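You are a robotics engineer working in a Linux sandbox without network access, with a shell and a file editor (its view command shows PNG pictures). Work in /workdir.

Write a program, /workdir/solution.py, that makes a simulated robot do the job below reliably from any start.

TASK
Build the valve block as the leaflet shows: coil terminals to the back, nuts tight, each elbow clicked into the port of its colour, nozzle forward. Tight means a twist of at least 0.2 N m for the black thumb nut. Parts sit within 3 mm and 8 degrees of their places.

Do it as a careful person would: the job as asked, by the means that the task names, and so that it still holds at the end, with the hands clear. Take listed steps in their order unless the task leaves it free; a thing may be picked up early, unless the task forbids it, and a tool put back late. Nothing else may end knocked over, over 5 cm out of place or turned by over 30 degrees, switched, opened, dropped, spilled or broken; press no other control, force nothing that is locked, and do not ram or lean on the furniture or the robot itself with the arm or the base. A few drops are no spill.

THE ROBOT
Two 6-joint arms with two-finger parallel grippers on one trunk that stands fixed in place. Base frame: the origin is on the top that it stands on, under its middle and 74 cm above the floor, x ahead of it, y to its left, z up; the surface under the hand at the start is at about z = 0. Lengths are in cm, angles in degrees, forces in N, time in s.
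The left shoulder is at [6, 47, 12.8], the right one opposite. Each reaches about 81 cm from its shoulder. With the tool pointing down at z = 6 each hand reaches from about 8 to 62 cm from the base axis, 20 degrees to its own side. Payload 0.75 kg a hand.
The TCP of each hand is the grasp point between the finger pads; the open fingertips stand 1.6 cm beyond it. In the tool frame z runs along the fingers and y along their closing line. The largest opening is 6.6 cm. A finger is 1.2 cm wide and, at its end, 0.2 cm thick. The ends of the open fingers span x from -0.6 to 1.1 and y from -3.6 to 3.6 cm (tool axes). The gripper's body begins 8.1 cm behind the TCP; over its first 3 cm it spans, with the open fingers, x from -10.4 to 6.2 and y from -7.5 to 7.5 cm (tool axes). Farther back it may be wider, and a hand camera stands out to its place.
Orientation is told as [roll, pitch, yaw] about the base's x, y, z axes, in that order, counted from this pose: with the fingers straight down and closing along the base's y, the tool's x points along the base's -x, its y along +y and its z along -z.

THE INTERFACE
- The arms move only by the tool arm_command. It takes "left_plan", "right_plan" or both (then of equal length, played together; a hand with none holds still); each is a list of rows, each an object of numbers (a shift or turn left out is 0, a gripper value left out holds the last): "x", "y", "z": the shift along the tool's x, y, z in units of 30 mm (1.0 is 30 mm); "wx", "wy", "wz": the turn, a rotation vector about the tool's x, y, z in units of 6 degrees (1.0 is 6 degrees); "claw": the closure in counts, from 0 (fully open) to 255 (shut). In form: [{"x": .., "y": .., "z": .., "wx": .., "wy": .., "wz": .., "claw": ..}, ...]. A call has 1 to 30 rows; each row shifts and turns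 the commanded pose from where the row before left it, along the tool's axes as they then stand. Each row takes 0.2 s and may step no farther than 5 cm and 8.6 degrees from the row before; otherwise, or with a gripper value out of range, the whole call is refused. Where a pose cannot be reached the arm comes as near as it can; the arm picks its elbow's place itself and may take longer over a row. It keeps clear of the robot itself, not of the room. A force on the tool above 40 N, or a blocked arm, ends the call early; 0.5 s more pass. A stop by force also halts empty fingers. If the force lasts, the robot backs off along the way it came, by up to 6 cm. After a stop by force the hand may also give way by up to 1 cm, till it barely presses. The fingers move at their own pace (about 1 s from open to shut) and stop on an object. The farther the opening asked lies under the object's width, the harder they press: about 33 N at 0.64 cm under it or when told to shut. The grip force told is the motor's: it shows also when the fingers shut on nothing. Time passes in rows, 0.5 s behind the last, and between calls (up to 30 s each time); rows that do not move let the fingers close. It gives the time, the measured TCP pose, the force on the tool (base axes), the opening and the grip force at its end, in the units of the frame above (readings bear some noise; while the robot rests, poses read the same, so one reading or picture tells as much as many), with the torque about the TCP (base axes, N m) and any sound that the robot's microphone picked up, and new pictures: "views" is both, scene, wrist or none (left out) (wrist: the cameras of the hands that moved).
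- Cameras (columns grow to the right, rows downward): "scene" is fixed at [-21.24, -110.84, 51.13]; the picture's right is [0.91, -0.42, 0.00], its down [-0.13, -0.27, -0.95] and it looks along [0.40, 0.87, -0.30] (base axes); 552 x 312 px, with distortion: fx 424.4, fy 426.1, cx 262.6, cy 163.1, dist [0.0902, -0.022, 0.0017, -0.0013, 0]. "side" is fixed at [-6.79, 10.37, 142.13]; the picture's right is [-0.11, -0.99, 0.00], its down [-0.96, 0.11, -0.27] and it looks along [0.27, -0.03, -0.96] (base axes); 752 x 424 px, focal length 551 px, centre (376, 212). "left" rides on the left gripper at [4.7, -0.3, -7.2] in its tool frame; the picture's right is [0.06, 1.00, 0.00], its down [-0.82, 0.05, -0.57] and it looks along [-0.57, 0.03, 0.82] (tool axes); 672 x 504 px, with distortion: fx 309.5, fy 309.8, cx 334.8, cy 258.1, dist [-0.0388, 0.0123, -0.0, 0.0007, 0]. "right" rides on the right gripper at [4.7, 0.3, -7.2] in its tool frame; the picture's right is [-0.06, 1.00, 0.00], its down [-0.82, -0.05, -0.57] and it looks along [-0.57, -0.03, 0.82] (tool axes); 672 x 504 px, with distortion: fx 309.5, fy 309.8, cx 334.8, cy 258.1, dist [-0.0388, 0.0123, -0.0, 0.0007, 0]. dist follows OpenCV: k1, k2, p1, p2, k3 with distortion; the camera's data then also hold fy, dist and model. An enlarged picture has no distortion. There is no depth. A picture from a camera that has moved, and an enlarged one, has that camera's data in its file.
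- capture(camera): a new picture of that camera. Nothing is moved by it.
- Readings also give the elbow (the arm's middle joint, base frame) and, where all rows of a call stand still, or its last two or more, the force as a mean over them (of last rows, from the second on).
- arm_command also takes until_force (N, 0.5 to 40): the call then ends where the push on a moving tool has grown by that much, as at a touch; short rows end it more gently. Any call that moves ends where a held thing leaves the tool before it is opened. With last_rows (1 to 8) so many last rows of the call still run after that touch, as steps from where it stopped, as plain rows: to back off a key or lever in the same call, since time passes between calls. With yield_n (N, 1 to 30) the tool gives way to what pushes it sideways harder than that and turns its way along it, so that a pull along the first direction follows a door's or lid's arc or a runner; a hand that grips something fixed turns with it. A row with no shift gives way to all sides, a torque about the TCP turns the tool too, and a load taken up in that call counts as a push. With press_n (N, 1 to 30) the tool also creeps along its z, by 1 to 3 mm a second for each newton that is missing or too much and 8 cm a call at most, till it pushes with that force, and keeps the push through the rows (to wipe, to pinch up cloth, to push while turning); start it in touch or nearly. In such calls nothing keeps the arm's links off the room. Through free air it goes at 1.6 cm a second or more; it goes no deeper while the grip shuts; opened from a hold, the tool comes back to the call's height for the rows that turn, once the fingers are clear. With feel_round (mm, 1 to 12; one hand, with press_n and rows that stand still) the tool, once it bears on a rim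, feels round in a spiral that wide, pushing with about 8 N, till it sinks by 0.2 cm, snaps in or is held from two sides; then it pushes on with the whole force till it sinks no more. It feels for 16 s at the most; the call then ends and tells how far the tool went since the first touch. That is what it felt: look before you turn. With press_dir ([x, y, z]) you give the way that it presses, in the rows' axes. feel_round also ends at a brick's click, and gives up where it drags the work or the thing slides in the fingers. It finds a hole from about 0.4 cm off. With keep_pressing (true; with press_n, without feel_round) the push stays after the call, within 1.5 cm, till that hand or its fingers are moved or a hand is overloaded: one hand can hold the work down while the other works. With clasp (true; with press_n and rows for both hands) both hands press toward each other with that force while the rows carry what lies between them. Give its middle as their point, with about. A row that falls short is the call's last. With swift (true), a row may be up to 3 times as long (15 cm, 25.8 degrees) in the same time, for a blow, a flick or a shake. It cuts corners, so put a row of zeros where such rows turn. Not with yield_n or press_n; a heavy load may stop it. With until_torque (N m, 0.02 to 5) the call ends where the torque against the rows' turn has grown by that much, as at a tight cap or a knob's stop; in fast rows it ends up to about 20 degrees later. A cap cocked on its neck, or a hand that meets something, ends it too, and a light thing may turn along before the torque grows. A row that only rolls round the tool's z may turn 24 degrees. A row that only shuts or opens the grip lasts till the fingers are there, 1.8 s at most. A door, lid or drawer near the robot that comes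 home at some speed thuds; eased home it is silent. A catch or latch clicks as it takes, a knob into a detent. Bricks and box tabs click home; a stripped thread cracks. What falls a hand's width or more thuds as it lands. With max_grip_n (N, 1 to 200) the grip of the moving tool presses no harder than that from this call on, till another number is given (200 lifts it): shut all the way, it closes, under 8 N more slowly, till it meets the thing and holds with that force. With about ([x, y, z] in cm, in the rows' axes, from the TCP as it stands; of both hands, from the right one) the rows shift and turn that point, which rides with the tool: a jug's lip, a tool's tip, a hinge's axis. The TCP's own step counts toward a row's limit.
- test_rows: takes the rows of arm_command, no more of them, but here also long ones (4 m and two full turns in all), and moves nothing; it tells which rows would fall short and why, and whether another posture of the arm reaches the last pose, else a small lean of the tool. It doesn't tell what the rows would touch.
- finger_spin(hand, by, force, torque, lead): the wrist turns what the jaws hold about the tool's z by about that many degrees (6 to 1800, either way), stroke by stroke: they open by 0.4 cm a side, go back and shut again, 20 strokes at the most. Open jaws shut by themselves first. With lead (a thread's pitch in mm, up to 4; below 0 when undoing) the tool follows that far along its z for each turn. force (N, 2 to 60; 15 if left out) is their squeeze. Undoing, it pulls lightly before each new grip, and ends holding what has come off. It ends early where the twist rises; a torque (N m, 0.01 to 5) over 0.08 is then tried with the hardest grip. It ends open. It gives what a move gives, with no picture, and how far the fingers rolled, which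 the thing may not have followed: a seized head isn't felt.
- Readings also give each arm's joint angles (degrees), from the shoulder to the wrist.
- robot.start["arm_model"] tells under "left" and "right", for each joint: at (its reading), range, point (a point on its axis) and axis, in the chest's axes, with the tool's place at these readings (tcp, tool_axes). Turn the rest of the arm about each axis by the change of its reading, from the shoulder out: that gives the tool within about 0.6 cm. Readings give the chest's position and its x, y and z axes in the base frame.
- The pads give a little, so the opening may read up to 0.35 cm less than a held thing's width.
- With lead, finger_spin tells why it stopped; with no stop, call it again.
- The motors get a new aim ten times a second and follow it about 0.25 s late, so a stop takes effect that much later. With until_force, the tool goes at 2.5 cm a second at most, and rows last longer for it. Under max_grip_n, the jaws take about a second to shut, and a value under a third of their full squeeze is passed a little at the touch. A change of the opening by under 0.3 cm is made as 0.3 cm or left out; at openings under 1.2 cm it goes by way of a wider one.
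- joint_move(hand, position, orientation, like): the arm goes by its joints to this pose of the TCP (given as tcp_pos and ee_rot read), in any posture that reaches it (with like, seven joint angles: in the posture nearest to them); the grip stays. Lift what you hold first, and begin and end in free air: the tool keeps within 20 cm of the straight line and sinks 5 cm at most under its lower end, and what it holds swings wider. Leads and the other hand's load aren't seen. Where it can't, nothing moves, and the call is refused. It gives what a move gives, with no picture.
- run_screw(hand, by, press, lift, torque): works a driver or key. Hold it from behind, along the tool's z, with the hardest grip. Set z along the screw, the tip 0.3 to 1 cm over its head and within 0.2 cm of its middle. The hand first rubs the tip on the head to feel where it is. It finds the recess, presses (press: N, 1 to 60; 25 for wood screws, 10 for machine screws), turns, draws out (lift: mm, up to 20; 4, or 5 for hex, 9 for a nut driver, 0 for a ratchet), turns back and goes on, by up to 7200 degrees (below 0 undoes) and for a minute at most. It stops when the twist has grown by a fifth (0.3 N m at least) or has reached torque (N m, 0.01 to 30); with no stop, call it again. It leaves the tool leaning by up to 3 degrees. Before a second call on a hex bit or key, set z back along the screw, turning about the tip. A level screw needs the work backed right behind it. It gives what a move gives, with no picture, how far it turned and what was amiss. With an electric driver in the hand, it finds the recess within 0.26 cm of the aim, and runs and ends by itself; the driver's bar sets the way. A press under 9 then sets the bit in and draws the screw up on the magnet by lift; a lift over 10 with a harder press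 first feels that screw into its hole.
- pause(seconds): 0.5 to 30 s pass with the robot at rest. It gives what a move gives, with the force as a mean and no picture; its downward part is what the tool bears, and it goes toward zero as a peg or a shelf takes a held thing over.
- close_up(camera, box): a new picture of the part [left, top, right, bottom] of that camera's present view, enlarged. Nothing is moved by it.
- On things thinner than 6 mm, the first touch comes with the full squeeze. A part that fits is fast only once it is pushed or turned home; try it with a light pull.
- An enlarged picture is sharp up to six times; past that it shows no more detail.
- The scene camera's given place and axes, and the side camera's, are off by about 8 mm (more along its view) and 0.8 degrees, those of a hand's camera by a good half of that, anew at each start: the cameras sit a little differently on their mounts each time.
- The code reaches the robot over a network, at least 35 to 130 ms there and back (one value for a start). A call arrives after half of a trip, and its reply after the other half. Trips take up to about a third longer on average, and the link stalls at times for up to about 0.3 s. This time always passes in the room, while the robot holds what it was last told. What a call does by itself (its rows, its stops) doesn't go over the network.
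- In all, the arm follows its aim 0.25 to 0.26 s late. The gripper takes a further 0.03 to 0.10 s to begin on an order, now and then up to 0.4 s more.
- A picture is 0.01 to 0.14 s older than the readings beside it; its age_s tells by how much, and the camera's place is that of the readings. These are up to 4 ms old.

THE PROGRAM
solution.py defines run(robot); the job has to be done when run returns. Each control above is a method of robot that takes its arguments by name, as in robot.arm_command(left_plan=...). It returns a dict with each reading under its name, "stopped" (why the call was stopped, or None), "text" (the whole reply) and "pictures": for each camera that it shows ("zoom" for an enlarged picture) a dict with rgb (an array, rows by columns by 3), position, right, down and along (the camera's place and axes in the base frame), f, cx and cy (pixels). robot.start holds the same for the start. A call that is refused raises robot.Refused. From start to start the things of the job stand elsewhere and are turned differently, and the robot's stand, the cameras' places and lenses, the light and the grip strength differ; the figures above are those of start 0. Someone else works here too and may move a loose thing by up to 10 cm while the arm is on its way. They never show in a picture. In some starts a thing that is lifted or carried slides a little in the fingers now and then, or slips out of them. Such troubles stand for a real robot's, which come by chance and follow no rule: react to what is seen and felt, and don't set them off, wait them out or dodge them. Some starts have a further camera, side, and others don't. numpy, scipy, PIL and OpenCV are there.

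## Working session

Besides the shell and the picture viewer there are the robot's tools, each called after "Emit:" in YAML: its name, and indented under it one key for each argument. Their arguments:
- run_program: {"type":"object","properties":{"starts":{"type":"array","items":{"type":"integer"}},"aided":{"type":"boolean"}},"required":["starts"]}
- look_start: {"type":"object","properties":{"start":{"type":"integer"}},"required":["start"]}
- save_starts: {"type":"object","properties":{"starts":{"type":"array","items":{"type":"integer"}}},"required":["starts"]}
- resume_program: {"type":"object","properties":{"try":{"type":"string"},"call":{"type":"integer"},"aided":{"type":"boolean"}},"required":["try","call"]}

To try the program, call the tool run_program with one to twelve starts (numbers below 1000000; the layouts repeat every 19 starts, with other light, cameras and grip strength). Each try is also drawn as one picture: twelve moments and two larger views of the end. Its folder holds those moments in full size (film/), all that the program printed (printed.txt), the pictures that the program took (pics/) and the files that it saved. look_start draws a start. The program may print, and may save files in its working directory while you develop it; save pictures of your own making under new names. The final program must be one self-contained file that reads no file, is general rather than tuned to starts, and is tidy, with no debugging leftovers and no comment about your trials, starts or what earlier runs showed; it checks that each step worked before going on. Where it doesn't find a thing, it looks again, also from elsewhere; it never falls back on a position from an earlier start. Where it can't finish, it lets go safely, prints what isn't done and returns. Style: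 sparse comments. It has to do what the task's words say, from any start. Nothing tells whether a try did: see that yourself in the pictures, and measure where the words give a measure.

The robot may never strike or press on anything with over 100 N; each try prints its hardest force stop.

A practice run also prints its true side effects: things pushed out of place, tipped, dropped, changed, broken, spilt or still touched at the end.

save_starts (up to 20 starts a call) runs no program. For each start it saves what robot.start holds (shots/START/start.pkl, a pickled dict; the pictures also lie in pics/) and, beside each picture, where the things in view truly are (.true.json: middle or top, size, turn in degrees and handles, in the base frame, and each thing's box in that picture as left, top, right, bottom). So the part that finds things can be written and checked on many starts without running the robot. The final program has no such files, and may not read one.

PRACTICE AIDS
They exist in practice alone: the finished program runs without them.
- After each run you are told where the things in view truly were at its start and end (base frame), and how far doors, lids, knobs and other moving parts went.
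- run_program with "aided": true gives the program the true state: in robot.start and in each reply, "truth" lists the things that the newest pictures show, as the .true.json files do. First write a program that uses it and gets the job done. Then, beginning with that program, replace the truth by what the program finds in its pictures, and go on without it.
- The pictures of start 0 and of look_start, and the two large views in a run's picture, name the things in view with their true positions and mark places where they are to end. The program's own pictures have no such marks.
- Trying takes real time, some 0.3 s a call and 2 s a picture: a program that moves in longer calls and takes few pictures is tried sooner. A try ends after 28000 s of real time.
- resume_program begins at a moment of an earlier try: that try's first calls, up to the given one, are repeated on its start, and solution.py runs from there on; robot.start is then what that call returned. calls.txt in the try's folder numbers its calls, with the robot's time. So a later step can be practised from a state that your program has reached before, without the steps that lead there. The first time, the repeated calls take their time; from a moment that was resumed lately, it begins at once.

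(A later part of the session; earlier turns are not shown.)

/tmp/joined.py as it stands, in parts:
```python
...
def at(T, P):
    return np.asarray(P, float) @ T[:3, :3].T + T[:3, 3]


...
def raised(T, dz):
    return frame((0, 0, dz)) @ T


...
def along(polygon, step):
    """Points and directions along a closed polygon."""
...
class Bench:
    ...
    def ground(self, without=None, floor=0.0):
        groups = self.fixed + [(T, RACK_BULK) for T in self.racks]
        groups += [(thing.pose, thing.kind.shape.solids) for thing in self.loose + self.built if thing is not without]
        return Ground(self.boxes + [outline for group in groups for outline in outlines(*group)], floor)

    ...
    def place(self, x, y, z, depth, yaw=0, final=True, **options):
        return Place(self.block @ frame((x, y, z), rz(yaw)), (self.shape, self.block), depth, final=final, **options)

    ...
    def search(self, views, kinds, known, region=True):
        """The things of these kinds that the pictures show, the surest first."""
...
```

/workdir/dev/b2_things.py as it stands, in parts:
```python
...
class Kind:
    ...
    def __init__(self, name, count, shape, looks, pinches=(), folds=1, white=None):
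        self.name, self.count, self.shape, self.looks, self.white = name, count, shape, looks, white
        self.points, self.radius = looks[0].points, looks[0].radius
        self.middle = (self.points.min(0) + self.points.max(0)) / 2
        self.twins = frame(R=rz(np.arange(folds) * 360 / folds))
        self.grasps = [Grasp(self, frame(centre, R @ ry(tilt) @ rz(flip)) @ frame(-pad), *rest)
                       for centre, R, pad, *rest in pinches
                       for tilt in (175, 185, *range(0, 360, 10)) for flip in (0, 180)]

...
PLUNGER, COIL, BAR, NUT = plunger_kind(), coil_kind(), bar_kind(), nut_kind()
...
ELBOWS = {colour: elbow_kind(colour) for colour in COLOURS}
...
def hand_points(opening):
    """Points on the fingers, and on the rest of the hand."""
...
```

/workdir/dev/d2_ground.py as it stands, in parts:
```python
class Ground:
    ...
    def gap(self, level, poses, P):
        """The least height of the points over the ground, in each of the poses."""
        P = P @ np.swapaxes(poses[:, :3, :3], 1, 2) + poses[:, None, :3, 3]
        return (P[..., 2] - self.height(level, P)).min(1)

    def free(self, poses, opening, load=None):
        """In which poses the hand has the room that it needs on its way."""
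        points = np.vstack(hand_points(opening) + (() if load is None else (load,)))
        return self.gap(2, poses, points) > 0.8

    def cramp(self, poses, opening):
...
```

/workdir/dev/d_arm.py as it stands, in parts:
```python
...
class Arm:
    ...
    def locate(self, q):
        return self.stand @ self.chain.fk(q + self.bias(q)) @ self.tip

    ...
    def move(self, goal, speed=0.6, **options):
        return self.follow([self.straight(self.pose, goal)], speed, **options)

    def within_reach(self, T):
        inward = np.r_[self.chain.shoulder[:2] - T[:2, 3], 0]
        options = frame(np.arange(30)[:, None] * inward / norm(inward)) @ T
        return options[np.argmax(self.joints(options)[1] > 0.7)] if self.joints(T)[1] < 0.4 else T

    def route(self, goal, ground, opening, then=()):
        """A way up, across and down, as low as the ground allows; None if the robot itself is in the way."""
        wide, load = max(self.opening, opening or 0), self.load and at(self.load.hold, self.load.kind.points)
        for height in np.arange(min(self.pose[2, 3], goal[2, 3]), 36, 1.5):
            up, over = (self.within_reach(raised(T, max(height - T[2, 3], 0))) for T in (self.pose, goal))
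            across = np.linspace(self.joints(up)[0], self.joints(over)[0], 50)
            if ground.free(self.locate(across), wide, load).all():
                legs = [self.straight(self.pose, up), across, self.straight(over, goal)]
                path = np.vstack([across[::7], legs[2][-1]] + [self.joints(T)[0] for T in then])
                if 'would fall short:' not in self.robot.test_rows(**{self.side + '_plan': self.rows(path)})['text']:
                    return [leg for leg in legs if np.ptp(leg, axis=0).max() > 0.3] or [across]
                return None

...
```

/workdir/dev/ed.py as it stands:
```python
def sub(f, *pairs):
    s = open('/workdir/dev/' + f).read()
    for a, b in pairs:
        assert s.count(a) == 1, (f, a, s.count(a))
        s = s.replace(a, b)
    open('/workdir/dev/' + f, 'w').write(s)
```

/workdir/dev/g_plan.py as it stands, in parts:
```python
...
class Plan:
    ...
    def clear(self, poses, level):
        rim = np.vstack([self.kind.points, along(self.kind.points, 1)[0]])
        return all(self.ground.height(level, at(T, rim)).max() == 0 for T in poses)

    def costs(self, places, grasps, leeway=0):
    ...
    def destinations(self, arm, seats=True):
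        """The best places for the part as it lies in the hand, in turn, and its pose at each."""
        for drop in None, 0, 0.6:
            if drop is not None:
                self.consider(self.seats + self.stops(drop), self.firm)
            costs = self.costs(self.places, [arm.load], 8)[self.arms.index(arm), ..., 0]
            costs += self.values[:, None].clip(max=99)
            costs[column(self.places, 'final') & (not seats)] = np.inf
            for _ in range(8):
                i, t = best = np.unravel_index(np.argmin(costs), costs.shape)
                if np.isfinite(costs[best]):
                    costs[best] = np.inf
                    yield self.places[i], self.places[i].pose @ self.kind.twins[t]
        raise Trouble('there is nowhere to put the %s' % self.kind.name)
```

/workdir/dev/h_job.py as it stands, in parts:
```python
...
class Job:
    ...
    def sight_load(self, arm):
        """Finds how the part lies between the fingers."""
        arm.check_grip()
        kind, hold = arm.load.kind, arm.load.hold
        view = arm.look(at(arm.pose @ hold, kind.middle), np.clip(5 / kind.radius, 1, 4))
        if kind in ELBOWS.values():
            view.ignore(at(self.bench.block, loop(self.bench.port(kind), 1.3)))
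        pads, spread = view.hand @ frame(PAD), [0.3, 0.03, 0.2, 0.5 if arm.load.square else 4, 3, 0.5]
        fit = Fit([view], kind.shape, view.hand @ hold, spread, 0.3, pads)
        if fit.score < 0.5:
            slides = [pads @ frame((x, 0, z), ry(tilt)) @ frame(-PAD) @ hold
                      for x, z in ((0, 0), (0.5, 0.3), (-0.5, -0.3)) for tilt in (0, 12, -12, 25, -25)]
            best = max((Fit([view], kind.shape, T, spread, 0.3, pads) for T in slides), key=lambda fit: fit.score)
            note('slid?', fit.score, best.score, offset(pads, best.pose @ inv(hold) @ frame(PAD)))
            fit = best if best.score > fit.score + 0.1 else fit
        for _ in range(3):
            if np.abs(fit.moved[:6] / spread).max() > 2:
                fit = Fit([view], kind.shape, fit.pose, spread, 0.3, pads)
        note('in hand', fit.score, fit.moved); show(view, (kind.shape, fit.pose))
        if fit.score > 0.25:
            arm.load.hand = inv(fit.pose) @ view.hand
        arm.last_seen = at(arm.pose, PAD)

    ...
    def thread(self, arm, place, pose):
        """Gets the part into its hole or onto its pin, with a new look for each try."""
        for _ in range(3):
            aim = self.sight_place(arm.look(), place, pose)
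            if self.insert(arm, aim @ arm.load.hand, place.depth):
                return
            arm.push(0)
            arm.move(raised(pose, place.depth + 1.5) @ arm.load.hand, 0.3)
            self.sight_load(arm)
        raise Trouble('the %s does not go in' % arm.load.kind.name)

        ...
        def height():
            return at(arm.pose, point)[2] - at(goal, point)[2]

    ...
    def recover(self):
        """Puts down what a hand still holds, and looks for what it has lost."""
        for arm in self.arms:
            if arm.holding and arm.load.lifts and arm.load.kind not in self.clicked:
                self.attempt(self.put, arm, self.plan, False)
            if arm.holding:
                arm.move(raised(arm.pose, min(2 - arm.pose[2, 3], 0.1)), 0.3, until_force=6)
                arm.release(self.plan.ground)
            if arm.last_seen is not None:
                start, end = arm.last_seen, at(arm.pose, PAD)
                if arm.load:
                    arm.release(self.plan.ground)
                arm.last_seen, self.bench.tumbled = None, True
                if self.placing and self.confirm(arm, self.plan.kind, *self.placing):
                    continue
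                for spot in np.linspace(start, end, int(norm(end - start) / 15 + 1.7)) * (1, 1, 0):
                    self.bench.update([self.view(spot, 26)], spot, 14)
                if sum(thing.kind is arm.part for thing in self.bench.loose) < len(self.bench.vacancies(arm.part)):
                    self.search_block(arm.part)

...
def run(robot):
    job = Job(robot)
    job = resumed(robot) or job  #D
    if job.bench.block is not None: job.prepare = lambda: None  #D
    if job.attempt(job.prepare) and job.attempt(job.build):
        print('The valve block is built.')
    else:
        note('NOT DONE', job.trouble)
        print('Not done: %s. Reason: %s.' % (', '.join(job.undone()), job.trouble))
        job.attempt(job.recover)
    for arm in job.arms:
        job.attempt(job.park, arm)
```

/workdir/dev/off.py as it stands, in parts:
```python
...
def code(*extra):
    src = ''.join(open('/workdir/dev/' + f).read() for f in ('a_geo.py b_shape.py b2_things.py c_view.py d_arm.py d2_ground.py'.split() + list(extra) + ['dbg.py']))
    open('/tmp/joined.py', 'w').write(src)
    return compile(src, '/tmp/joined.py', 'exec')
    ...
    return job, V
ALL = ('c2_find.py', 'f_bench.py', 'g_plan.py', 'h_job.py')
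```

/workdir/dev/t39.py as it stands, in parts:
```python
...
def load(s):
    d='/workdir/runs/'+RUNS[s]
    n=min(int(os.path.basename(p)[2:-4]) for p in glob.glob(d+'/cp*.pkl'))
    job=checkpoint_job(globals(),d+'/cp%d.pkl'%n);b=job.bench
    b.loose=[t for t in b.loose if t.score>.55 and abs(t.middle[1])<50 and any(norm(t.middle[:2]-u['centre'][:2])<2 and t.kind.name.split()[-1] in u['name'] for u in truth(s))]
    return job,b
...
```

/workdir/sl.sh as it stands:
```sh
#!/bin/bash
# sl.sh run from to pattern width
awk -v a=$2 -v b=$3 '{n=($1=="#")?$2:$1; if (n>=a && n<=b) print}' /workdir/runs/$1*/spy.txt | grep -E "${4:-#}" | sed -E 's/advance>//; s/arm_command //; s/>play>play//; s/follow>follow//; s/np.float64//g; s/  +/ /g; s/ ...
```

```bash
cd /workdir; ./sl.sh 055_start50 1000 1036 '.' 260 | sed 's/build>fit_all>attempt>//'; python3 - <<'EOF'
import glob,re,collections
c=collections.Counter();t=[]
for f in glob.glob('runs/05[05]*/spy.txt'):
    last=None
    for l in open(f):
        m=re.search(r'# \d+ push (\S+)',l)
        if m: last=m[1]
        if 'released' in l and last: c[last]+=1;last=None
        m=re.search(r'# (\d+) target (\S+) (\d+)',l)
        if m and float(m[2])<0.55: t.append((f[5:16],m[1],m[2],m[3]))
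print(c);print(t)
EOF
```

```text
1000 1641.2 pick>grip {'right_plan': 1} [47.91, -20.56, 4.36] [2.4, -5.4, 27.8] [-2.2, -1.7, 0.9] 1.49 
 # 1000 gripped [-0.28 0.01 -0.19 -0.77 0.12 -0.02] 1.49 1.6 [-2.2 -1.7 0.9]
1001 1643.5 lift>move> {'right_plan': 5, 'until_force': 20} [48.0, -20.69, 6.78] [2.5, -4.6, 27.8] [-0.7, -0.7, -2.6] 1.49 
1002 None sight_load>look>look close_up {'camera': 'right'} 
 # 1002 in hand 0.89 [ 0.08 -0. 0.03 0.53 0.47 -0.22 0. ]
1003 None put>travel>route test_rows {'right_plan': 10} every row is in reach
1004 1648.0 put>travel> {'right_plan': 18} [39.1, -5.9, 9.03] [2.3, -5.3, -2.1] [0.3, 0.7, 2.3] 1.49 
 # 1004 put final [38.35 -5.98 3. ] 1.4 0.0
1005 None put>sight_load>look>look close_up {'camera': 'right'} 
 # 1005 in hand 0.86 [ 0.03 0. -0.01 0.11 -3.27 -0.06 -0. ]
1006 None put>thread>look>look capture {'camera': 'right'} 
 # 1006 target 0.93 97 [ 0.02 0.02 -0.01 0.03 0.08 -0.03 0. ]
1007 1649.5 put>thread>insert>settle {'right_plan': 2} [39.26, -6.13, 8.86] [1.9, -4.2, -2.5] [-5.2, -4.6, -0.8] 1.49 
1008 1651.1 put>thread>insert>move> {'right_plan': 5} [39.25, -6.08, 7.51] [1.7, -1.1, -2.5] [-3.6, -3.9, 0.1] 1.49 
1009 1652.2 put>thread>insert>nudge {'right_plan': 3} [39.31, -5.81, 7.37] [2.6, -1.0, -2.5] [0.8, 1.3, 1.3] 1.49 
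1010 1653.4 put>thread>insert>nudge {'right_plan': 3} [39.22, -5.91, 7.16] [2.4, -0.8, -2.5] [0.0, 0.6, 1.0] 1.49 
1011 1654.6 put>thread>insert>nudge {'right_plan': 3} [39.16, -5.98, 6.82] [2.4, -0.8, -2.5] [0.5, 1.0, 1.3] 1.49 
1012 1655.8 put>thread>insert>nudge {'right_plan': 3} [39.23, -5.93, 6.51] [2.5, -0.9, -2.5] [1.1, -0.3, 1.4] 1.49 
1013 1656.9 put>thread>insert>nudge {'right_plan': 3} [39.23, -5.94, 5.98] [2.5, -0.9, -2.5] [-1.4, -0.5, 7.4] 1.49 
1014 1658.1 put>thread>insert>nudge {'right_plan': 3} [39.23, -5.94, 5.96] [2.5, -0.9, -2.5] [-3.6, -3.6, 9.7] 1.49 
1015 1663.5 put>thread>insert>stir {'right_plan': 24} [39.24, -5.94, 5.93] [2.5, -0.9, -2.5] [-3.5, -3.5, 11.0] 1.49 
1016 1664.7 put>thread>insert>nudge {'right_plan': 3} [39.24, -5.94, 5.93] [2.5, -0.9, -2.5] [-3.4, -3.6, 10.9] 1.49 
 # 1016 INSERTED 0: 0.8 0.6 0.02 2.9 F1; 0: 0.2 -0.1 0.04 -0.5 F1; 0: 0.9 0.5 0.06 -3.6 F1; 0: -0.0 -0.1 0.09 -8.9 F7; 0: -0.0 -0.1 0.09 -9.1 F10; 1: 0.1 -0.1 0.09 -9.4 F11; 0.46
1017 1665.9 put>leave>click>push {'right_plan': 3} [39.22, -5.94, 5.93] [2.5, -0.9, -2.5] [-2.0, -1.5, 12.5] 1.49 
 # 1017 push 14 [-2. -1.5 12.5] [39.09 -5.96 5.81]
1018 1667.0 put>leave>click>push {'right_plan': 3} [39.21, -5.94, 5.84] [2.4, -1.2, -2.3] [0.4, 2.2, 19.4] 1.49 
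 # 1018 push 20 [ 0.4 2.2 19.4] [39.08 -5.96 5.72]
1019 1668.2 put>leave>click>push {'right_plan': 3} [39.21, -5.95, 5.82] [2.6, -1.4, -2.1] [2.5, 5.0, 21.4] 1.49 
 # 1019 push 25 [ 2.5 5. 21.4] [39.08 -5.97 5.7 ]
1020 1669.3 put>leave>click>push {'right_plan': 3} [39.19, -5.95, 5.79] [2.5, -1.4, -2.1] [-3.1, -0.7, 26.2] 1.49 
 # 1020 push 29 [-3.1 -0.7 26.2] [39.06 -5.97 5.67]
1021 1670.5 put>leave>click>push {'right_plan': 3} [39.19, -5.93, 5.76] [2.4, -1.4, -2.0] [4.1, 3.9, 32.3] 1.49 
 # 1021 push 32 [ 4.1 3.9 32.3] [39.06 -5.95 5.64]
1022 1671.7 put>leave>click>push {'right_plan': 3} [39.18, -5.94, 5.74] [2.4, -1.5, -2.0] [-2.1, -2.5, 32.8] 1.49 
 # 1022 push 34 [-2.1 -2.5 32.8] [39.05 -5.96 5.62]
1023 1672.8 put>leave>click>push {'right_plan': 3} [39.15, -5.93, 5.68] [2.3, -1.6, -1.9] [3.4, 6.3, 35.9] 1.49 
 # 1023 push 36 [ 3.4 6.3 35.9] [39.02 -5.95 5.56]
1024 1674.6 put>leave>click>stir {'right_plan': 24} [39.12, -5.93, 5.63] [2.0, -2.1, -1.7] [-1.6, -1.5, -0.1] 1.49 stopped in row 6 (right hand): the force on the tool passed its limit at 40 N (the readings are from after the stop)
 # 1024 push None [-1.6 -1.5 -0.1] [38.99 -5.95 5.52]
1025 1676.0 put>leave>click>push {'right_plan': 3} [39.07, -5.92, 5.55] [1.8, -2.3, -1.4] [8.8, 10.8, 30.5] 1.49 
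 # 1025 push 35 [ 8.8 10.8 30.5] [38.94 -5.94 5.44]
1026 1677.1 put>leave>click>push {'right_plan': 3} [39.08, -5.95, 5.46] [1.7, -2.4, -1.3] [2.1, 4.3, 37.4] 1.49 heard: snap
 # 1026 push 37 [ 2.1 4.3 37.4] [38.95 -5.97 5.35]
1027 1678.2 put>leave>push {'right_plan': 3} [39.1, -5.95, 5.51] [1.7, -2.5, -1.3] [-8.7, -9.8, 3.1] 1.49 
1028 1679.2 put>leave>release>grip {'right_plan': 1} [39.03, -5.44, 5.55] [2.4, -2.9, -0.9] [-4.7, -4.3, 0.8] 2.57 
1029 1680.8 put>leave>release>move> {'right_plan': 5} [38.56, -5.92, 7.88] [1.1, -1.9, -0.6] [0.2, -0.1, -2.6] 2.59 
 # 1029 released 2.59 [ 0.2 -0.1 -2.6]
1030 None put>leave>confirm>sight_left>view>travel>route test_rows {'right_plan': 9} every row is in reach
1031 1684.0 put>leave>confirm>sight_left>view>travel> {'right_plan': 13} [39.98, -6.71, 10.41] [1.7, 16.1, -21.7] [0.5, 0.4, 2.8] 6.58 
1032 None put>leave>confirm>sight_left>view>look>look capture {'camera': 'right'} 
 # 1032 target 0.7 117 [ 0.02 -0.01 -0.01 0.17 -0.06 0.01 0. ]
 # 1032 left blue elbow 0.65 [0.26 1.47] [-0.03 0.04 -0.14 0.69 0.16 1.47 0.01] [0.65 0.65 0.64 0.27 0.35 0.45 0.45 0.43 0.35 0.39 0.43 0.42 0.28 0.4 0.46 0.46 0.3 0.23 0.63]
1033 None build>confirm>sight_left>view>use>park>travel>route test_rows {'right_plan': 9} every row is in reach
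1034 1690.1 build>confirm>sight_left>view>use>park>travel> {'right_plan': 19} [24.03, -38.18, 28.21] [1.9, 0.4, -1.9] [2.4, 1.8, 2.6] 6.58 
1035 None build>confirm>sight_left>view>travel>route test_rows {'left_plan': 9} every row is in reach
1036 1694.8 build>confirm>sight_left>view>travel> {'left_plan': 20} [40.2, 6.83, 9.67] [1.0, 15.0, 17.1] [-4.3, 4.5, -1.2] 6.6 
Counter({'25': 22, '29': 18, '32': 5, '37': 2, '36': 1, '34': 1})
[('055_start58', '410', '0.51', '37'), ('050_start4/', '277', '0.16', '445'), ('050_start4/', '373', '0.39', '416'), ('050_start4/', '413', '0.18', '328'), ('050_start4/', '416', '0.16', '289'), ('050_start4/', '526', '0.09', '486'), ('050_start4/', '548', '0.09', '495'), ('050_start4/', '567', '0.09', '485'), ('050_start4/', '646', '0.09', '428'), ('050_start4/', '667', '0.08', '406'), ('050_start4/', '686', '0.08', '412'), ('050_start4/', '726', '0.11', '498'), ('050_start4/', '746', '0.1', '482'), ('050_start4/', '766', '0.09', '503'), ('050_start4/', '803', '0.09', '391'), ('050_start4/', '823', '0.11', '438'), ('050_start4/', '842', '0.09', '451'), ('050_start4/', '988', '0.1', '337'), ('050_start4/', '1007', '0.11', '346'), ('050_start4/', '1028', '0.12', '344'), ('050_start4/', '1069', '0.14', '379'), ('050_start4/', '1089', '0.12', '399'), ('050_start4/', '1111', '0.13', '410'), ('050_start4/', '1176', '0.13', '90'), ('050_start4/', '1195', '0.12', '89'), ('050_start4/', '1216', '0.18', '85'), ('050_start4/', '1259', '0.14', '96'), ('050_start4/', '1282', '0.12', '93'), ('050_start4/', '1304', '0.15', '91'), ('050_start4/', '1345', '0.15', '86'), ('050_start4/', '1367', '0.13', '95'), ('050_start4/', '1390', '0.16', '85'), ('050_start4/', '1434', '0.11', '89'), ('050_start4/', '1454', '0.13', '92'), ('050_start4/', '1476', '0.14', '91'),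 ('050_start4/', '1562', '0.12', '91'), ('050_start4/', '1583', '0.18', '98'), ('050_start4/', '1603', '0.13', '96'), ('050_start4/', '1732', '0.13', '83'), ('050_start4/', '1752', '0.13', '86'), ('050_start4/', '1773', '0.13', '84'), ('050_start4/', '1799', '0.42', '333'), ('055_start50', '390', '0.03', '118'), ('055_start50', '556', '0.36', '31'), ('055_start52', '426', '0.46', '35'), ('050_start5/', '387', '0.41', '265'), ('050_start5/', '417', '0.41', '277'), ('050_start5/', '447', '0.44', '288'), ('050_start5/', '450', '0.52', '371'), ('050_start5/', '648', '0.43', '314'), ('050_start5/', '725', '0.5', '258'), ('050_start12', '254', '0.39', '459'), ('050_start12', '278', '0.21', '455'), ('050_start12', '356', '0.11', '491'), ('050_start12', '379', '0.13', '463'), ('050_start12', '398', '0.19', '374'), ('050_start12', '473', '0.18', '410'), ('050_start12', '493', '0.2', '398'), ('050_start12', '514', '0.23', '401'), ('050_start12', '536', '0.27', '320'), ('050_start12', '554', '0.29', '392'), ('050_start12', '578', '0.23', '403'), ('050_start12', '604', '0.12', '334'), ('050_start12', '645', '0.14', '449'), ('050_start12', '667', '0.13', '444'), ('050_start12', '689', '0.27', '405'), ('050_start12', '733', '0.33', '339'), ('050_start12', '756', '0.08', '357'), ('050_start12', '779', '0.14', '239'), ('050_start12', '2271', '0.14', '238'), ('050_start12', '2291', '0.12', '243'), ('050_start11', '314', '0.54', '156'), ('050_start16', '317', '0.19', '428'), ('050_start16', '339', '0.54', '424'), ('050_start16', '386', '0.5', '318'), ('050_start16', '427', '0.5', '293'), ('055_start51', '426', '0.33', '28')]
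```

```bash
cd /workdir; python3 - <<'EOF'
import glob,re,collections
c=collections.Counter();ev=collections.defaultdict(list);n=0
for f in sorted(glob.glob('runs/04*/spy.txt')+glob.glob('runs/055*/spy.txt')):
    last=None;n+=1
    for l in open(f):
        m=re.search(r'# \d+ push (\S+)',l)
        if m: last=m[1]
        if 'released' in l and last: c[last]+=1;last=None
        m=re.search(r'TROUBLE (.*)',l)
        if m: ev[re.sub('(red|blue|green|yellow) ','',m[1])[:60]].append(f[5:-8].replace('start',''))
print(n,c)
for k,v in ev.items(): print(k,len(v),sorted(set(v)))
EOF
ls runs | grep -E "^04" | cut -c1-3 | uniq -c
```

```text
46 Counter({'25': 65, '29': 53, '32': 11, '34': 4, '36': 2, 'None': 1, '37': 1})
the elbow is not where it was 3 ['041_3']
no view of the point [74. 62.  1.] 1 ['041_3']
no view of the point [74. 63.  1.] 7 ['041_3']
gave up on the elbow: no view of the point [74. 63.  1.] 1 ['041_3']
no view of the point [ 60. -63.   1.] 1 ['043_21']
the nut is not where it was 2 ['043_22', '047_40']
the elbow is stuck 1 ['043_22']
the coil is not where it was 7 ['043_23', '048_16', '048_4', '055_49', '055_57', '055_59', '055_60']
the bar is not where it was 1 ['047_34']
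the left arm did not get to its pose 2 ['047_38', '048_11']
no bar is in sight 10 ['047_38']
gave up on the bar: no bar is in sight 1 ['047_38']
the plunger is not where it was 1 ['047_40']
the coil is not where it was put 1 ['047_40']
'float' object has no attribute 'clip' 198 ['048_1', '048_11', '048_16', '048_4', '048_5']
gave up on the nut: 'float' object has no attribute 'clip' 4 ['048_1', '048_11', '048_16', '048_5']
gave up on the elbow: 'float' object has no attribute 'clip' 7 ['048_1', '048_11', '048_4', '048_5']
no elbow is in sight 30 ['048_1', '048_11', '048_16', '048_4', '048_5']
gave up on the elbow: no elbow is in sight 8 ['048_1', '048_11', '048_16', '048_4', '048_5']
no view of the point [64. 52.  1.] 1 ['048_1']
no view of the point [65. 52.  1.] 4 ['048_1', '048_11']
no view of the point [64. 53.  1.] 2 ['048_1', '048_11']
gave up on the elbow: no view of the point [64. 53.  1.] 1 ['048_1']
no view of the point [68. 57.  1.] 1 ['048_16']
no view of the point [70. 57.  1.] 1 ['048_16']
no view of the point [69. 58.  1.] 5 ['048_16']
no view of the point [69. 57.  1.] 1 ['048_16']
gave up on the elbow: no view of the point [69. 58.  1.] 1 ['048_16']
no view of the point [ 58. -47.   1.] 4 ['048_4']
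gave up on the nut: no view of the point [ 58. -47.   1.] 1 ['048_4']
no view of the point [59. 57.  1.] 1 ['048_4']
no view of the point [59. 58.  1.] 3 ['048_4']
gave up on the elbow: no view of the point [59. 58.  1.] 1 ['048_4']
no view of the point [60. 58.  1.] 2 ['048_5']
gave up on the elbow: no view of the point [60. 58.  1.] 1 ['048_5']
the bar does not go in 1 ['055_50']
there is nowhere to put the bar 1 ['055_50']
      1 040
      1 041
      1 042
     12 043
      1 044
      1 045
      1 046
     10 047
      5 048
      1 049
```

```bash
cd /workdir; for r in 047_start38 048_start11; do grep -B5 -m1 "did not get to its pose" runs/$r/spy.txt | sed 's/build>fit_all>attempt>//' | cut -c1-250; done; cd dev; cat > /tmp/e1.py <<'EOF'
from ed import sub
sub('d2_ground.py',
('''    def free(self, poses, opening, load=None):
        """In which poses the hand has the room that it needs on its way."""
        points = np.vstack(hand_points(opening) + (() if load is None else (load,)))
        return self.gap(2, poses, points) > 0.8
''','''    def free(self, poses, opening, load=None, room=0.8):
        """In which poses the hand and its load have so much room below them."""
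        points = hand_points(opening) + ((at(load.hold, load.kind.skin),) if load else ())
        return self.gap(2, poses, np.vstack(points)) > room
'''))
sub('d_arm.py',
('''        wide, load = max(self.opening, opening or 0), self.load and at(self.load.hold, self.load.kind.points)
''','''        wide = max(self.opening, opening or 0)
'''),
('''            if ground.free(self.locate(across), wide, load).all():
''','''            if ground.free(self.locate(across), wide, self.load, 2).all():  # a stretched arm hangs low
'''))
sub('b2_things.py',
('''        self.middle = (self.points.min(0) + self.points.max(0)) / 2
        self.twins''','''        self.middle = (self.points.min(0) + self.points.max(0)) / 2
        self.skin = np.vstack([self.points, along(self.points, 1)[0]])
        self.twins'''))
sub('g_plan.py',
('''        rim = np.vstack([self.kind.points, along(self.kind.points, 1)[0]])
        return all(self.ground.height(level, at(T, rim)).max() == 0 for T in poses)
''','''        return all(self.ground.height(level, at(T, self.kind.skin)).max() == 0 for T in poses)
'''),
("for drop in None, 0, 0.6:","for drop in None, 0, 0.6, 1.2:"))
sub('h_job.py',
("for tilt in (0, 12, -12, 25, -25)]","for tilt in (0, 5, -5, 12, -12, 25, -25)]"),
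('''            arm.move(raised(pose, place.depth + 1.5) @ arm.load.hand, 0.3)
            self.sight_load(arm)
        raise''','''            for height in 4, 1.5:  # it may have tilted in the fingers
                arm.move(arm.within_reach(raised(pose, place.depth + height) @ arm.load.hand), 0.3)
                self.sight_load(arm)
        raise'''),
("0.1)), 0.3, until_force=6)","0.1)), 0.3, until_force=18)"))
EOF
PYTHONPATH=. python3 /tmp/e1.py; cat > t46.py <<'EOF'
from off import *
exec(code(*ALL))
for k in PLUNGER,COIL,BAR,NUT,ELBOWS['red']: print(k.name,len(k.points),len(k.skin))
S=BAR.skin
for z in (0,0.04):
  for sx in (1,-1):
    s=S[(S[:,2]<z+0.1)&(S[:,0]*sx>0.7)];print(z,sx,len(s),np.diff(np.sort(s[:,1])).max())
print(BAR.points.round(2).tolist())
EOF
python3 t46.py; grep -n "free(" *.py | grep -v "^t[0-9]\|^x[0-9]\|^e[0-9_]"
```

```text
439 639.3 advance>lift>move>follow>follow>play>play arm_command {'left_plan': 4, 'until_force': 20} [30.12, -5.15, 2.93] [-1.0, -3.7, -104.9] [0.9, -1.3, -4.0] 2.11 
440 None advance>sight_load>look>look capture {'camera': 'left'} 
   # 440 in hand 0.77 [-0.03  0.   -0.01  0.05 -0.5  -0.42  0.  ]
441 None advance>put>travel>route test_rows {'left_plan': 10} every row is in reach
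442 643.3 advance>put>travel>follow>follow>play>play arm_command {'left_plan': 12} [41.87, 2.71, 11.62] [-1.5, -5.4, -94.7] [-1.3, 0.7, -0.1] 0.0 stopped in row 12 (left hand): the held thing left the tool; the commanded pose is now the measured one
   # 442 TROUBLE the left arm did not get to its pose
2859 None _build>attempt>fit_all>attempt>advance>next_part>inspect>view>look>look capture {'camera': 'left'} 
2860 None _build>attempt>fit_all>attempt>advance>next_part>inspect>view>travel>route test_rows {'left_plan': 9} every row is in reach
2861 3994.3 _build>attempt>fit_all>attempt>advance>next_part>inspect>view>travel>follow>follow>play>play arm_command {'left_plan': 10} [57.92, 45.88, 11.71] [32.0, 24.6, -37.6] [-4.0, 4.8, 4.5] 6.6 the left forearm leant on something, up to 20 N
2862 None _build>attempt>fit_all>attempt>advance>next_part>inspect>view>travel>route test_rows {'left_plan': 9} every row is in reach
2863 3996.0 _build>attempt>fit_all>attempt>advance>next_part>inspect>view>travel>follow>follow>play>play arm_command {'left_plan': 5} [58.26, 45.73, 11.28] [31.9, 23.6, -37.3] [7.0, 2.5, 12.9] 6.6 the left forearm leant on something, up to 33 N | har
   # 2863 TROUBLE the left arm did not get to its pose
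plunger 176 201
coil 88 214
bar 40 274
nut 176 209
red elbow 240 293
0 1 17 17.420803884770763
0 -1 52 0.7257581369856929
0.04 1 21 15.422624221532658
0.04 -1 52 0.7257581369856929
[[1.06, 10.55, 0.0], [0.85, 10.76, 0.0], [-0.85, 10.76, 0.0], [-1.06, 10.55, 0.0], [-1.06, -10.55, 0.0], [-0.85, -10.76, 0.0], [0.85, -10.76, 0.0], [1.06, -10.55, 0.0], [1.06, 10.55, 0.9], [0.85, 10.76, 0.9], [-0.85, 10.76, 0.9], [-1.06, 10.55, 0.9], [-1.06, -10.55, 0.9], [-0.85, -10.76, 0.9], [0.85, -10.76, 0.9], [1.06, -10.55, 0.9], [1.1, 10.55, 0.04], [0.85, 10.8, 0.04], [-0.85, 10.8, 0.04], [-1.1, 10.55, 0.04], [-1.1, -10.55, 0.04], [-0.85, -10.8, 0.04], [0.85, -10.8, 0.04], [1.1, -10.55, 0.04], [1.1, 10.55, 0.86], [0.85, 10.8, 0.86], [-0.85, 10.8, 0.86], [-1.1, 10.55, 0.86], [-1.1, -10.55, 0.86], [-0.85, -10.8, 0.86], [0.85, -10.8, 0.86], [1.1, -10.55, 0.86], [1.06, 10.51, 0.9], [0.81, 10.76, 0.9], [-0.81, 10.76, 0.9], [-1.06, 10.51, 0.9], [-1.06, -10.51, 0.9], [-0.81, -10.76, 0.9], [0.81, -10.76, 0.9], [1.06, -10.51, 0.9]]
d2_ground.py:29:    def free(self, poses, opening, load=None, room=0.8):
d_arm.py:227:            if ground.free(self.locate(across), wide, self.load, 2).all():  # a stretched arm hangs low
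h_job.py:51:            for pose in poses[np.isfinite(arm.strain(poses)) & self.ground.free(poses, WIDE)][:1]:
h_job.py:87:            cost += 0.08 * (norm(point - arm.chain.shoulder) + np.where(self.ground.free(poses, WIDE), 0, np.inf))
```

```bash
cd /workdir/dev; grep -n "def resumed" -A14 spy.py; cat mk.sh
```

```text
49:def resumed(robot):
50-    if 'resume' not in _OPT: return None
51-    job = _U(open(_OPT['resume'], 'rb')).load(); SPY.n = int(_OPT['resume'].split('cp')[-1][:-4])
52-    job.ground = job.bench.ground(floor=3); job.tried = [t for t in job.tried if len(t) == 2]; job.tight = getattr(job, 'tight', 0); job.trouble = None; job.used = []; job.clicked = getattr(job, 'clicked', set())
53-    for a in job.arms: a.reply = robot.start; a.last_seen = None; a.clicked = job.clicked; a.part = None
54-    job.bench.tumbled = getattr(job.bench, 'tumbled', False)
55-    for t in job.bench.loose: t.sure = getattr(t, 'sure', False); t.left = getattr(t, 'left', None)
56-    return job
57-_look = Arm.look
58-def look(self, *a, **k):
59-    v = _look(self, *a, **k)
60-    _pk.dump(dict(n=SPY.n, side=self.side, q=v.q, opening=v.opening, jpg=cv2.imencode('.png', v.raw)[1], f=v.f, centre=v.centre, pose=v.pose, hand=v.hand), SPY.p); SPY.p.flush()
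61-    return v
62-Arm.look = look
63-_run = run
#!/bin/bash
# usage: mk.sh '{"steps":2,"resume":"/workdir/runs/X/cpN.pkl"}'
cd /workdir/dev; echo "${1:-{\}}" > opt.json; cat a_geo.py b_shape.py b2_things.py c_view.py c2_find.py d_arm.py d2_ground.py f_bench.py g_plan.py h_job.py $2 spy.py > ../solution.py; cd ..; python3 -c "import solution"; rm -rf __pycache__
```

```bash
cd /workdir/dev; ./mk.sh '{"steps":2,"resume":"/workdir/runs/055_start50/cp348.pkl"}'; sed -n 346,351p ../runs/055_start50/calls.txt | cut -c1-150
```

```text
346 479.7 s arm_command
347 481.2 s arm_command
348 481.3 s close_up
349 482.1 s test_rows
350 487.1 s arm_command
351 487.1 s test_rows
```

Emit:
resume_program:
  try: "055_start50"
  call: 348

```text
start 50: the program crashed; ended at 481 s after 0 calls; force stops 0; side effects: none; picture: runs/056_start50/film.png
truly, at the start (base frame, cm): valve plunger middle [29.1, 14.9, 1.4], turned -174.0 degrees; valve coil middle [35.5, 22.7, 1.4], turned -91.0 degrees; valve plunger middle [42.0, 38.5, 1.4], turned -35.0 degrees; valve coil middle [36.4, 28.0, 1.4], turned -83.0 degrees; valve plunger middle [26.1, -1.2, 1.4], turned -63.0 degrees; valve coil middle [19.9, 18.1, 1.4], turned -13.0 degrees; valve plunger middle [19.8, 22.3, 1.4], turned -57.0 degrees; valve coil middle [29.4, 31.1, 1.4], turned -64.0 degrees; clamp bar middle [49.7, 5.1, 0.5], turned 88.0 degrees; red hose elbow middle [60.9, -20.1, 0.8], turned 148.0 degrees; yellow hose elbow middle [53.2, -18.0, 0.8], turned -28.0 degrees; green hose elbow middle [54.7, -31.6, 0.8], turned -46.0 degrees; blue hose elbow middle [60.9, -30.6, 0.8], turned 100.0 degrees; black thumb nut middle [28.6, -15.9, 0.8], turned 71.0 degrees; black thumb nut middle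 [35.1, -20.2, 0.8], turned -163.0 degrees; air manifold middle [41.4, 0.0, 4.6], turned -90.0 degrees
truly, at the end (base frame, cm): valve plunger middle [41.9, 2.0, 4.4], turned -146.0 degrees; valve coil middle [42.1, 6.0, 4.4], turned -90.0 degrees; valve plunger middle [41.9, -2.0, 4.4], turned -78.0 degrees; valve coil middle [42.2, -2.0, 4.4], turned -90.0 degrees; valve plunger middle [41.9, -6.0, 4.4], turned -110.0 degrees; valve coil middle [42.1, 2.0, 4.4], turned -93.0 degrees; valve plunger middle [41.9, 6.0, 4.4], turned -11.0 degrees; valve coil middle [42.1, -6.1, 4.4], turned -90.0 degrees; clamp bar middle [49.7, 5.1, 0.5], turned 88.0 degrees; red hose elbow middle [60.9, -20.1, 0.8], turned 148.0 degrees; yellow hose elbow middle [53.2, -18.0, 0.8], turned -28.0 degrees; green hose elbow middle [54.7, -31.6, 0.8], turned -46.0 degrees; blue hose elbow middle [60.9, -30.6, 0.8], turned 100.0 degrees; black thumb nut middle [28.6, -15.9, 0.8], turned 71.0 degrees; black thumb nut middle [35.1, -20.2, 0.8], turned -163.0 degrees; air manifold middle [41.4, 0.0, 4.6], turned -90.0 degrees
0 calls; 0 events: 
Traceback (most recent call last):
  File "solution.py", line 1887, in run
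    try: _run(Spy(robot))
         ~~~~^^^^^^^^^^^^
  File "solution.py", line 1812, in run
    job = Job(robot)
  File "solution.py", line 1324, in __init__
    self.arms = [Arm(robot, side, self.clicked) for side in ('left', 'right')]
                 ~~~^^^^^^^^^^^^^^^^^^^^^^^^^^^
  File "solution.py", line 710, in __init__
    picture = robot.start['pictures'][side]
              ~~~~~~~~~~~~~~~~~~~~~~~^^^^^^
KeyError: 'left'
```

```bash
cd /workdir/dev; sed -n 1,25p spy.py; sed -n 63,80p spy.py
```

```text
import pickle as _pk, sys as _sys, traceback as _tb, os as _os, json as _js, time as _tm
np.set_printoptions(precision=2, suppress=True, linewidth=200)
_OPT = _js.load(open('/workdir/dev/opt.json')) if _os.path.exists('/workdir/dev/opt.json') else {}
_EV = []
class Spy:
    def __init__(s, robot):
        s.robot, s.start, s.Refused, s.n, s.k = robot, robot.start, robot.Refused, 0, 0
        s.f = open('spy.txt', 'w'); s.p = open('views.pkl', 'wb')
        global SPY; SPY = s
    def __getattr__(s, name):
        def call(**k):
            r = getattr(s.robot, name)(**k); s.n += 1
            fr = [f.name for f in _tb.extract_stack()[:-1] if f.filename.endswith('solution.py')][3:]
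            h = 'left' if 'left_plan' in k else 'right' if 'right_plan' in k else k.get('hand')
            o = {a: (len(b) if a.endswith('plan') else b) for a, b in k.items() if a != 'box'}
            extra = [l for l in r['text'].split('\n') if l and not l.startswith(('t:', 'left_', 'right_', 'chest', 'stops so')) and 'joints allow' not in l]
            print(s.n, r.get('t'), '>'.join(fr), name, o, *([r[h + x] for x in ('_tcp_pos', '_ee_rot', '_force', '_opening')] if h and h + '_force' in r else []), ' | '.join(extra)[:600] if h else '', file=s.f, flush=True)
            return r
        return call
def note(*a):
    if a[0] == 'TROUBLE' and not isinstance(a[1], Trouble): print('BUG', repr(a[1])[:300], [(f.name, f.lineno) for f in _tb.extract_tb(a[1].__traceback__)][-3:]); raise KeyboardInterrupt('bug')
    if a[0] in ('TROUBLE', 'STUCK', 'gone', 'NOT DONE', 'BAR', 'BINDS'): _EV.append('%d %s' % (SPY.n, a[0] if a[0] in ('STUCK', 'gone', 'BAR', 'BINDS') else ' '.join(map(str, a[a[0] == 'TROUBLE':]))[:44].replace('the ', '')))
    print('   #', SPY.n, *[round(float(x), 2) if isinstance(x, (float, np.floating)) else x for x in a], file=SPY.f, flush=True)
_run = run
def run(robot):
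    try: _run(Spy(robot))
    except KeyboardInterrupt as e: print('halted at', SPY.n, e)
    finally: print(SPY.n, 'calls;', len(_EV), 'events:', '; '.join(_EV[:5] + _EV[5:][-1:]))
_follow = Arm.follow
def follow(self, legs, *a, **k):
    q, lag = self.q.copy(), self.lag.copy(); r = _follow(self, legs, *a, **k)
    d = legs[-1][-1] - legs[-1][-2]
    print(_js.dumps([self.side, *[np.round(v, 3).tolist() for v in (q, lag, legs[-1][-1], d, self.q)], len(legs), self.load is not None, a]), file=open('moves.txt', 'a'))
    return r
Arm.follow = follow
_play = Arm.play
def play(self, *a, **k):
    r = _play(self, *a, **k)
    if r: print(_js.dumps([self.side, self.q.round(3).tolist(), self.behind.round(3).tolist(), self.reply[self.side + '_force'], self.reply[self.side + '_moment'], self.load is not None]), file=open('forces.txt', 'a'))
    return r
Arm.play = play
```

Emit:
resume_program:
  try: "055_start50"
  call: 347

```text
start 50: the program crashed; ended at 481 s after 0 calls; force stops 0; side effects: none; picture: runs/057_start50/film.png
truly, at the start (base frame, cm): valve plunger middle [29.1, 14.9, 1.4], turned -174.0 degrees; valve coil middle [35.5, 22.7, 1.4], turned -91.0 degrees; valve plunger middle [42.0, 38.5, 1.4], turned -35.0 degrees; valve coil middle [36.4, 28.0, 1.4], turned -83.0 degrees; valve plunger middle [26.1, -1.2, 1.4], turned -63.0 degrees; valve coil middle [19.9, 18.1, 1.4], turned -13.0 degrees; valve plunger middle [19.8, 22.3, 1.4], turned -57.0 degrees; valve coil middle [29.4, 31.1, 1.4], turned -64.0 degrees; clamp bar middle [49.7, 5.1, 0.5], turned 88.0 degrees; red hose elbow middle [60.9, -20.1, 0.8], turned 148.0 degrees; yellow hose elbow middle [53.2, -18.0, 0.8], turned -28.0 degrees; green hose elbow middle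 [54.7, -31.6, 0.8], turned -46.0 degrees; blue hose elbow middle [60.9, -30.6, 0.8], turned 100.0 degrees; black thumb nut middle [28.6, -15.9, 0.8], turned 71.0 degrees; black thumb nut middle [35.1, -20.2, 0.8], turned -163.0 degrees; air manifold middle [41.4, 0.0, 4.6], turned -90.0 degrees
truly, at the end (base frame, cm): valve plunger middle [41.9, 2.0, 4.4], turned -146.0 degrees; valve coil middle [42.1, 6.0, 4.4], turned -90.0 degrees; valve plunger middle [41.9, -2.0, 4.4], turned -78.0 degrees; valve coil middle [42.2, -2.0, 4.4], turned -90.0 degrees; valve plunger middle [41.9, -6.0, 4.4], turned -110.0 degrees; valve coil middle [42.1, 2.0, 4.4], turned -93.0 degrees; valve plunger middle [41.9, 6.0, 4.4], turned -11.0 degrees; valve coil middle [42.1, -6.1, 4.4], turned -90.0 degrees; clamp bar middle [49.7, 5.1, 0.5], turned 88.0 degrees; red hose elbow middle [60.9, -20.1, 0.8], turned 148.0 degrees; yellow hose elbow middle [53.2, -18.0, 0.8], turned -28.0 degrees; green hose elbow middle [54.7, -31.6, 0.8], turned -46.0 degrees; blue hose elbow middle [60.9, -30.6, 0.8], turned 100.0 degrees; black thumb nut middle [28.6, -15.9, 0.8], turned 71.0 degrees; black thumb nut middle [35.1, -20.2, 0.8], turned -163.0 degrees; air manifold middle [41.4, 0.0, 4.6], turned -90.0 degrees
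0 calls; 0 events: 
Traceback (most recent call last):
  File "solution.py", line 1887, in run
    try: _run(Spy(robot))
         ~~~~^^^^^^^^^^^^
  File "solution.py", line 1812, in run
    job = Job(robot)
  File "solution.py", line 1324, in __init__
    self.arms = [Arm(robot, side, self.clicked) for side in ('left', 'right')]
                 ~~~^^^^^^^^^^^^^^^^^^^^^^^^^^^
  File "solution.py", line 710, in __init__
    picture = robot.start['pictures'][side]
              ~~~~~~~~~~~~~~~~~~~~~~~^^^^^^
KeyError: 'left'
```

```bash
cd /workdir/dev; cat > /tmp/e1.py <<'EOF'
from ed import sub
sub('spy.py',("        s.f = open('spy.txt', 'w')","        if 'resume' in _OPT: s.start = dict(s.start, pictures={c: robot.capture(camera=c)['pictures'][c] for c in ('left', 'right')})\n        s.f = open('spy.txt', 'w')"))
EOF
PYTHONPATH=. python3 /tmp/e1.py; ./mk.sh '{"steps":2,"resume":"/workdir/runs/055_start50/cp348.pkl"}'
```

```text
(no output)
```

Emit:
resume_program:
  try: "055_start50"
  call: 347

```text
start 50: the program ran to its end; ended at 481 s after 2 calls; force stops 0; side effects: none; picture: runs/058_start50/film.png
truly, at the start (base frame, cm): valve plunger middle [29.1, 14.9, 1.4], turned -174.0 degrees; valve coil middle [35.5, 22.7, 1.4], turned -91.0 degrees; valve plunger middle [42.0, 38.5, 1.4], turned -35.0 degrees; valve coil middle [36.4, 28.0, 1.4], turned -83.0 degrees; valve plunger middle [26.1, -1.2, 1.4], turned -63.0 degrees; valve coil middle [19.9, 18.1, 1.4], turned -13.0 degrees; valve plunger middle [19.8, 22.3, 1.4], turned -57.0 degrees; valve coil middle [29.4, 31.1, 1.4], turned -64.0 degrees; clamp bar middle [49.7, 5.1, 0.5], turned 88.0 degrees; red hose elbow middle [60.9, -20.1, 0.8], turned 148.0 degrees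; yellow hose elbow middle [53.2, -18.0, 0.8], turned -28.0 degrees; green hose elbow middle [54.7, -31.6, 0.8], turned -46.0 degrees; blue hose elbow middle [60.9, -30.6, 0.8], turned 100.0 degrees; black thumb nut middle [28.6, -15.9, 0.8], turned 71.0 degrees; black thumb nut middle [35.1, -20.2, 0.8], turned -163.0 degrees; air manifold middle [41.4, 0.0, 4.6], turned -90.0 degrees
truly, at the end (base frame, cm): valve plunger middle [41.9, 2.0, 4.4], turned -146.0 degrees; valve coil middle [42.1, 6.0, 4.4], turned -90.0 degrees; valve plunger middle [41.9, -2.0, 4.4], turned -78.0 degrees; valve coil middle [42.2, -2.0, 4.4], turned -90.0 degrees; valve plunger middle [41.9, -6.0, 4.4], turned -110.0 degrees; valve coil middle [42.1, 2.0, 4.4], turned -93.0 degrees; valve plunger middle [41.9, 6.0, 4.4], turned -11.0 degrees; valve coil middle [42.1, -6.1, 4.4], turned -90.0 degrees; clamp bar middle [49.7, 5.1, 0.5], turned 88.0 degrees; red hose elbow middle [60.9, -20.1, 0.8], turned 148.0 degrees; yellow hose elbow middle [53.2, -18.0, 0.8], turned -28.0 degrees; green hose elbow middle [54.7, -31.6, 0.8], turned -46.0 degrees; blue hose elbow middle [60.9, -30.6, 0.8], turned 100.0 degrees; black thumb nut middle [28.6, -15.9, 0.8], turned 71.0 degrees; black thumb nut middle [35.1, -20.2, 0.8], turned -163.0 degrees; air manifold middle [41.4, 0.0, 4.6], turned -90.0 degrees
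BUG AttributeError("Can't get local object 'run.<locals>.<lambda>'") [('build', 1790), ('fit_all', 1783), ('checkpoint', 1869)]
halted at 348 bug
348 calls; 0 events:
```

```bash
cd /workdir; ./sl.sh 058_start50 0 999 '#|travel>f' 200| sed 's/build>fit_all>attempt>//'; cd dev; ./mk.sh '{"steps":2,"resume":"/workdir/runs/055_start50/cp376.pkl"}'
```

```text
 # 348 === checkpoint bar
```

Emit:
resume_program:
  try: "055_start50"
  call: 375

```text
start 50: the program ran to its end; ended at 530 s after 2 calls; force stops 0; side effects: vb manifold tipped; picture: runs/059_start50/film.png
truly, at the start (base frame, cm): valve plunger middle [29.1, 14.9, 1.4], turned -174.0 degrees; valve coil middle [35.5, 22.7, 1.4], turned -91.0 degrees; valve plunger middle [42.0, 38.5, 1.4], turned -35.0 degrees; valve coil middle [36.4, 28.0, 1.4], turned -83.0 degrees; valve plunger middle [26.1, -1.2, 1.4], turned -63.0 degrees; valve coil middle [19.9, 18.1, 1.4], turned -13.0 degrees; valve plunger middle [19.8, 22.3, 1.4], turned -57.0 degrees; valve coil middle [29.4, 31.1, 1.4], turned -64.0 degrees; clamp bar middle [49.7, 5.1, 0.5], turned 88.0 degrees; red hose elbow middle [60.9, -20.1, 0.8], turned 148.0 degrees; yellow hose elbow middle [53.2, -18.0, 0.8], turned -28.0 degrees; green hose elbow middle [54.7, -31.6, 0.8], turned -46.0 degrees; blue hose elbow middle [60.9, -30.6, 0.8], turned 100.0 degrees; black thumb nut middle [28.6, -15.9, 0.8], turned 71.0 degrees; black thumb nut middle [35.1, -20.2, 0.8], turned -163.0 degrees; air manifold middle [41.4, 0.0, 4.6], turned -90.0 degrees
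truly, at the end (base frame, cm): valve coil middle [37.3, 5.6, 6.8], turned -90.0 degrees; valve plunger middle [37.2, -2.4, 6.5], turned -85.0 degrees; valve coil middle [37.3, -2.4, 6.8], turned -90.0 degrees; valve plunger middle [37.2, -6.4, 6.5], turned -98.0 degrees; valve coil middle [37.3, 1.6, 6.8], turned -91.0 degrees; valve plunger middle [37.2, 5.6, 6.5], turned -26.0 degrees; valve coil middle [37.3, -6.4, 6.8], turned -90.0 degrees; clamp bar middle [26.3, 6.2, 0.5], turned 120.0 degrees; red hose elbow middle [60.9, -20.1, 0.8], turned 148.0 degrees; yellow hose elbow middle [53.2, -18.0, 0.8], turned -28.0 degrees; green hose elbow middle [54.7, -31.6, 0.8], turned -46.0 degrees; blue hose elbow middle [60.9, -30.6, 0.8], turned 100.0 degrees; black thumb nut middle [28.6, -15.9, 0.8], turned 71.0 degrees; black thumb nut middle [35.1, -20.2, 0.8], turned -163.0 degrees; air manifold middle [36.8, -0.4, 6.1], turned -90.0 degrees; leaflet middle [64.1, 10.8, 13.3], turned -91.0 degrees
BUG AttributeError("Can't get local object 'run.<locals>.<lambda>'") [('build', 1790), ('fit_all', 1783), ('checkpoint', 1869)]
halted at 376 bug
376 calls; 0 events:
```

```bash
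cd /workdir; ./sl.sh 059_start50 0 999 '#' 300| sed 's/build>fit_all>attempt>//'
```

```text
 # 376 === checkpoint bar
```

```bash
cd /workdir/dev; sed -i 's/job.prepare = lambda: None  #D/job.prepare = int  #D/' h_job.py; ./mk.sh '{"steps":2,"resume":"/workdir/runs/055_start50/cp348.pkl"}'
```

```text
(no output)
```

Emit:
resume_program:
  try: "055_start50"
  call: 347

```text
start 50: the program ran to its end; ended at 558 s after 56 calls; force stops 0; side effects: none; picture: runs/060_start50/film.png
truly, at the start (base frame, cm): valve plunger middle [29.1, 14.9, 1.4], turned -174.0 degrees; valve coil middle [35.5, 22.7, 1.4], turned -91.0 degrees; valve plunger middle [42.0, 38.5, 1.4], turned -35.0 degrees; valve coil middle [36.4, 28.0, 1.4], turned -83.0 degrees; valve plunger middle [26.1, -1.2, 1.4], turned -63.0 degrees; valve coil middle [19.9, 18.1, 1.4], turned -13.0 degrees; valve plunger middle [19.8, 22.3, 1.4], turned -57.0 degrees; valve coil middle [29.4, 31.1, 1.4], turned -64.0 degrees; clamp bar middle [49.7, 5.1, 0.5], turned 88.0 degrees; red hose elbow middle [60.9, -20.1, 0.8], turned 148.0 degrees; yellow hose elbow middle [53.2, -18.0, 0.8], turned -28.0 degrees; green hose elbow middle [54.7, -31.6, 0.8], turned -46.0 degrees; blue hose elbow middle [60.9, -30.6, 0.8], turned 100.0 degrees; black thumb nut middle [28.6, -15.9, 0.8], turned 71.0 degrees; black thumb nut middle [35.1, -20.2, 0.8], turned -163.0 degrees; air manifold middle [41.4, 0.0, 4.6], turned -90.0 degrees
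truly, at the end (base frame, cm): valve coil middle [42.1, 6.0, 4.4], turned -90.0 degrees; valve coil middle [42.2, -2.0, 4.4], turned -90.0 degrees; valve coil middle [42.1, 2.0, 4.4], turned -93.0 degrees; valve coil middle [42.1, -6.0, 4.4], turned -90.0 degrees; clamp bar middle [42.0, -0.1, 6.3], turned 90.0 degrees; red hose elbow middle [60.9, -20.1, 0.8], turned 148.0 degrees; yellow hose elbow middle [53.2, -18.0, 0.8], turned -28.0 degrees; green hose elbow middle [54.7, -31.6, 0.8], turned -46.0 degrees; blue hose elbow middle [60.9, -30.6, 0.8], turned 100.0 degrees; black thumb nut middle [28.6, -15.9, 0.8], turned 71.0 degrees; black thumb nut middle [35.1, -20.2, 0.8], turned -163.0 degrees; air manifold middle [41.4, 0.0, 4.6], turned -90.0 degrees; leaflet middle [64.1, 10.8, 13.3], turned -91.0 degrees
halted at 402 enough
402 calls; 0 events:
```

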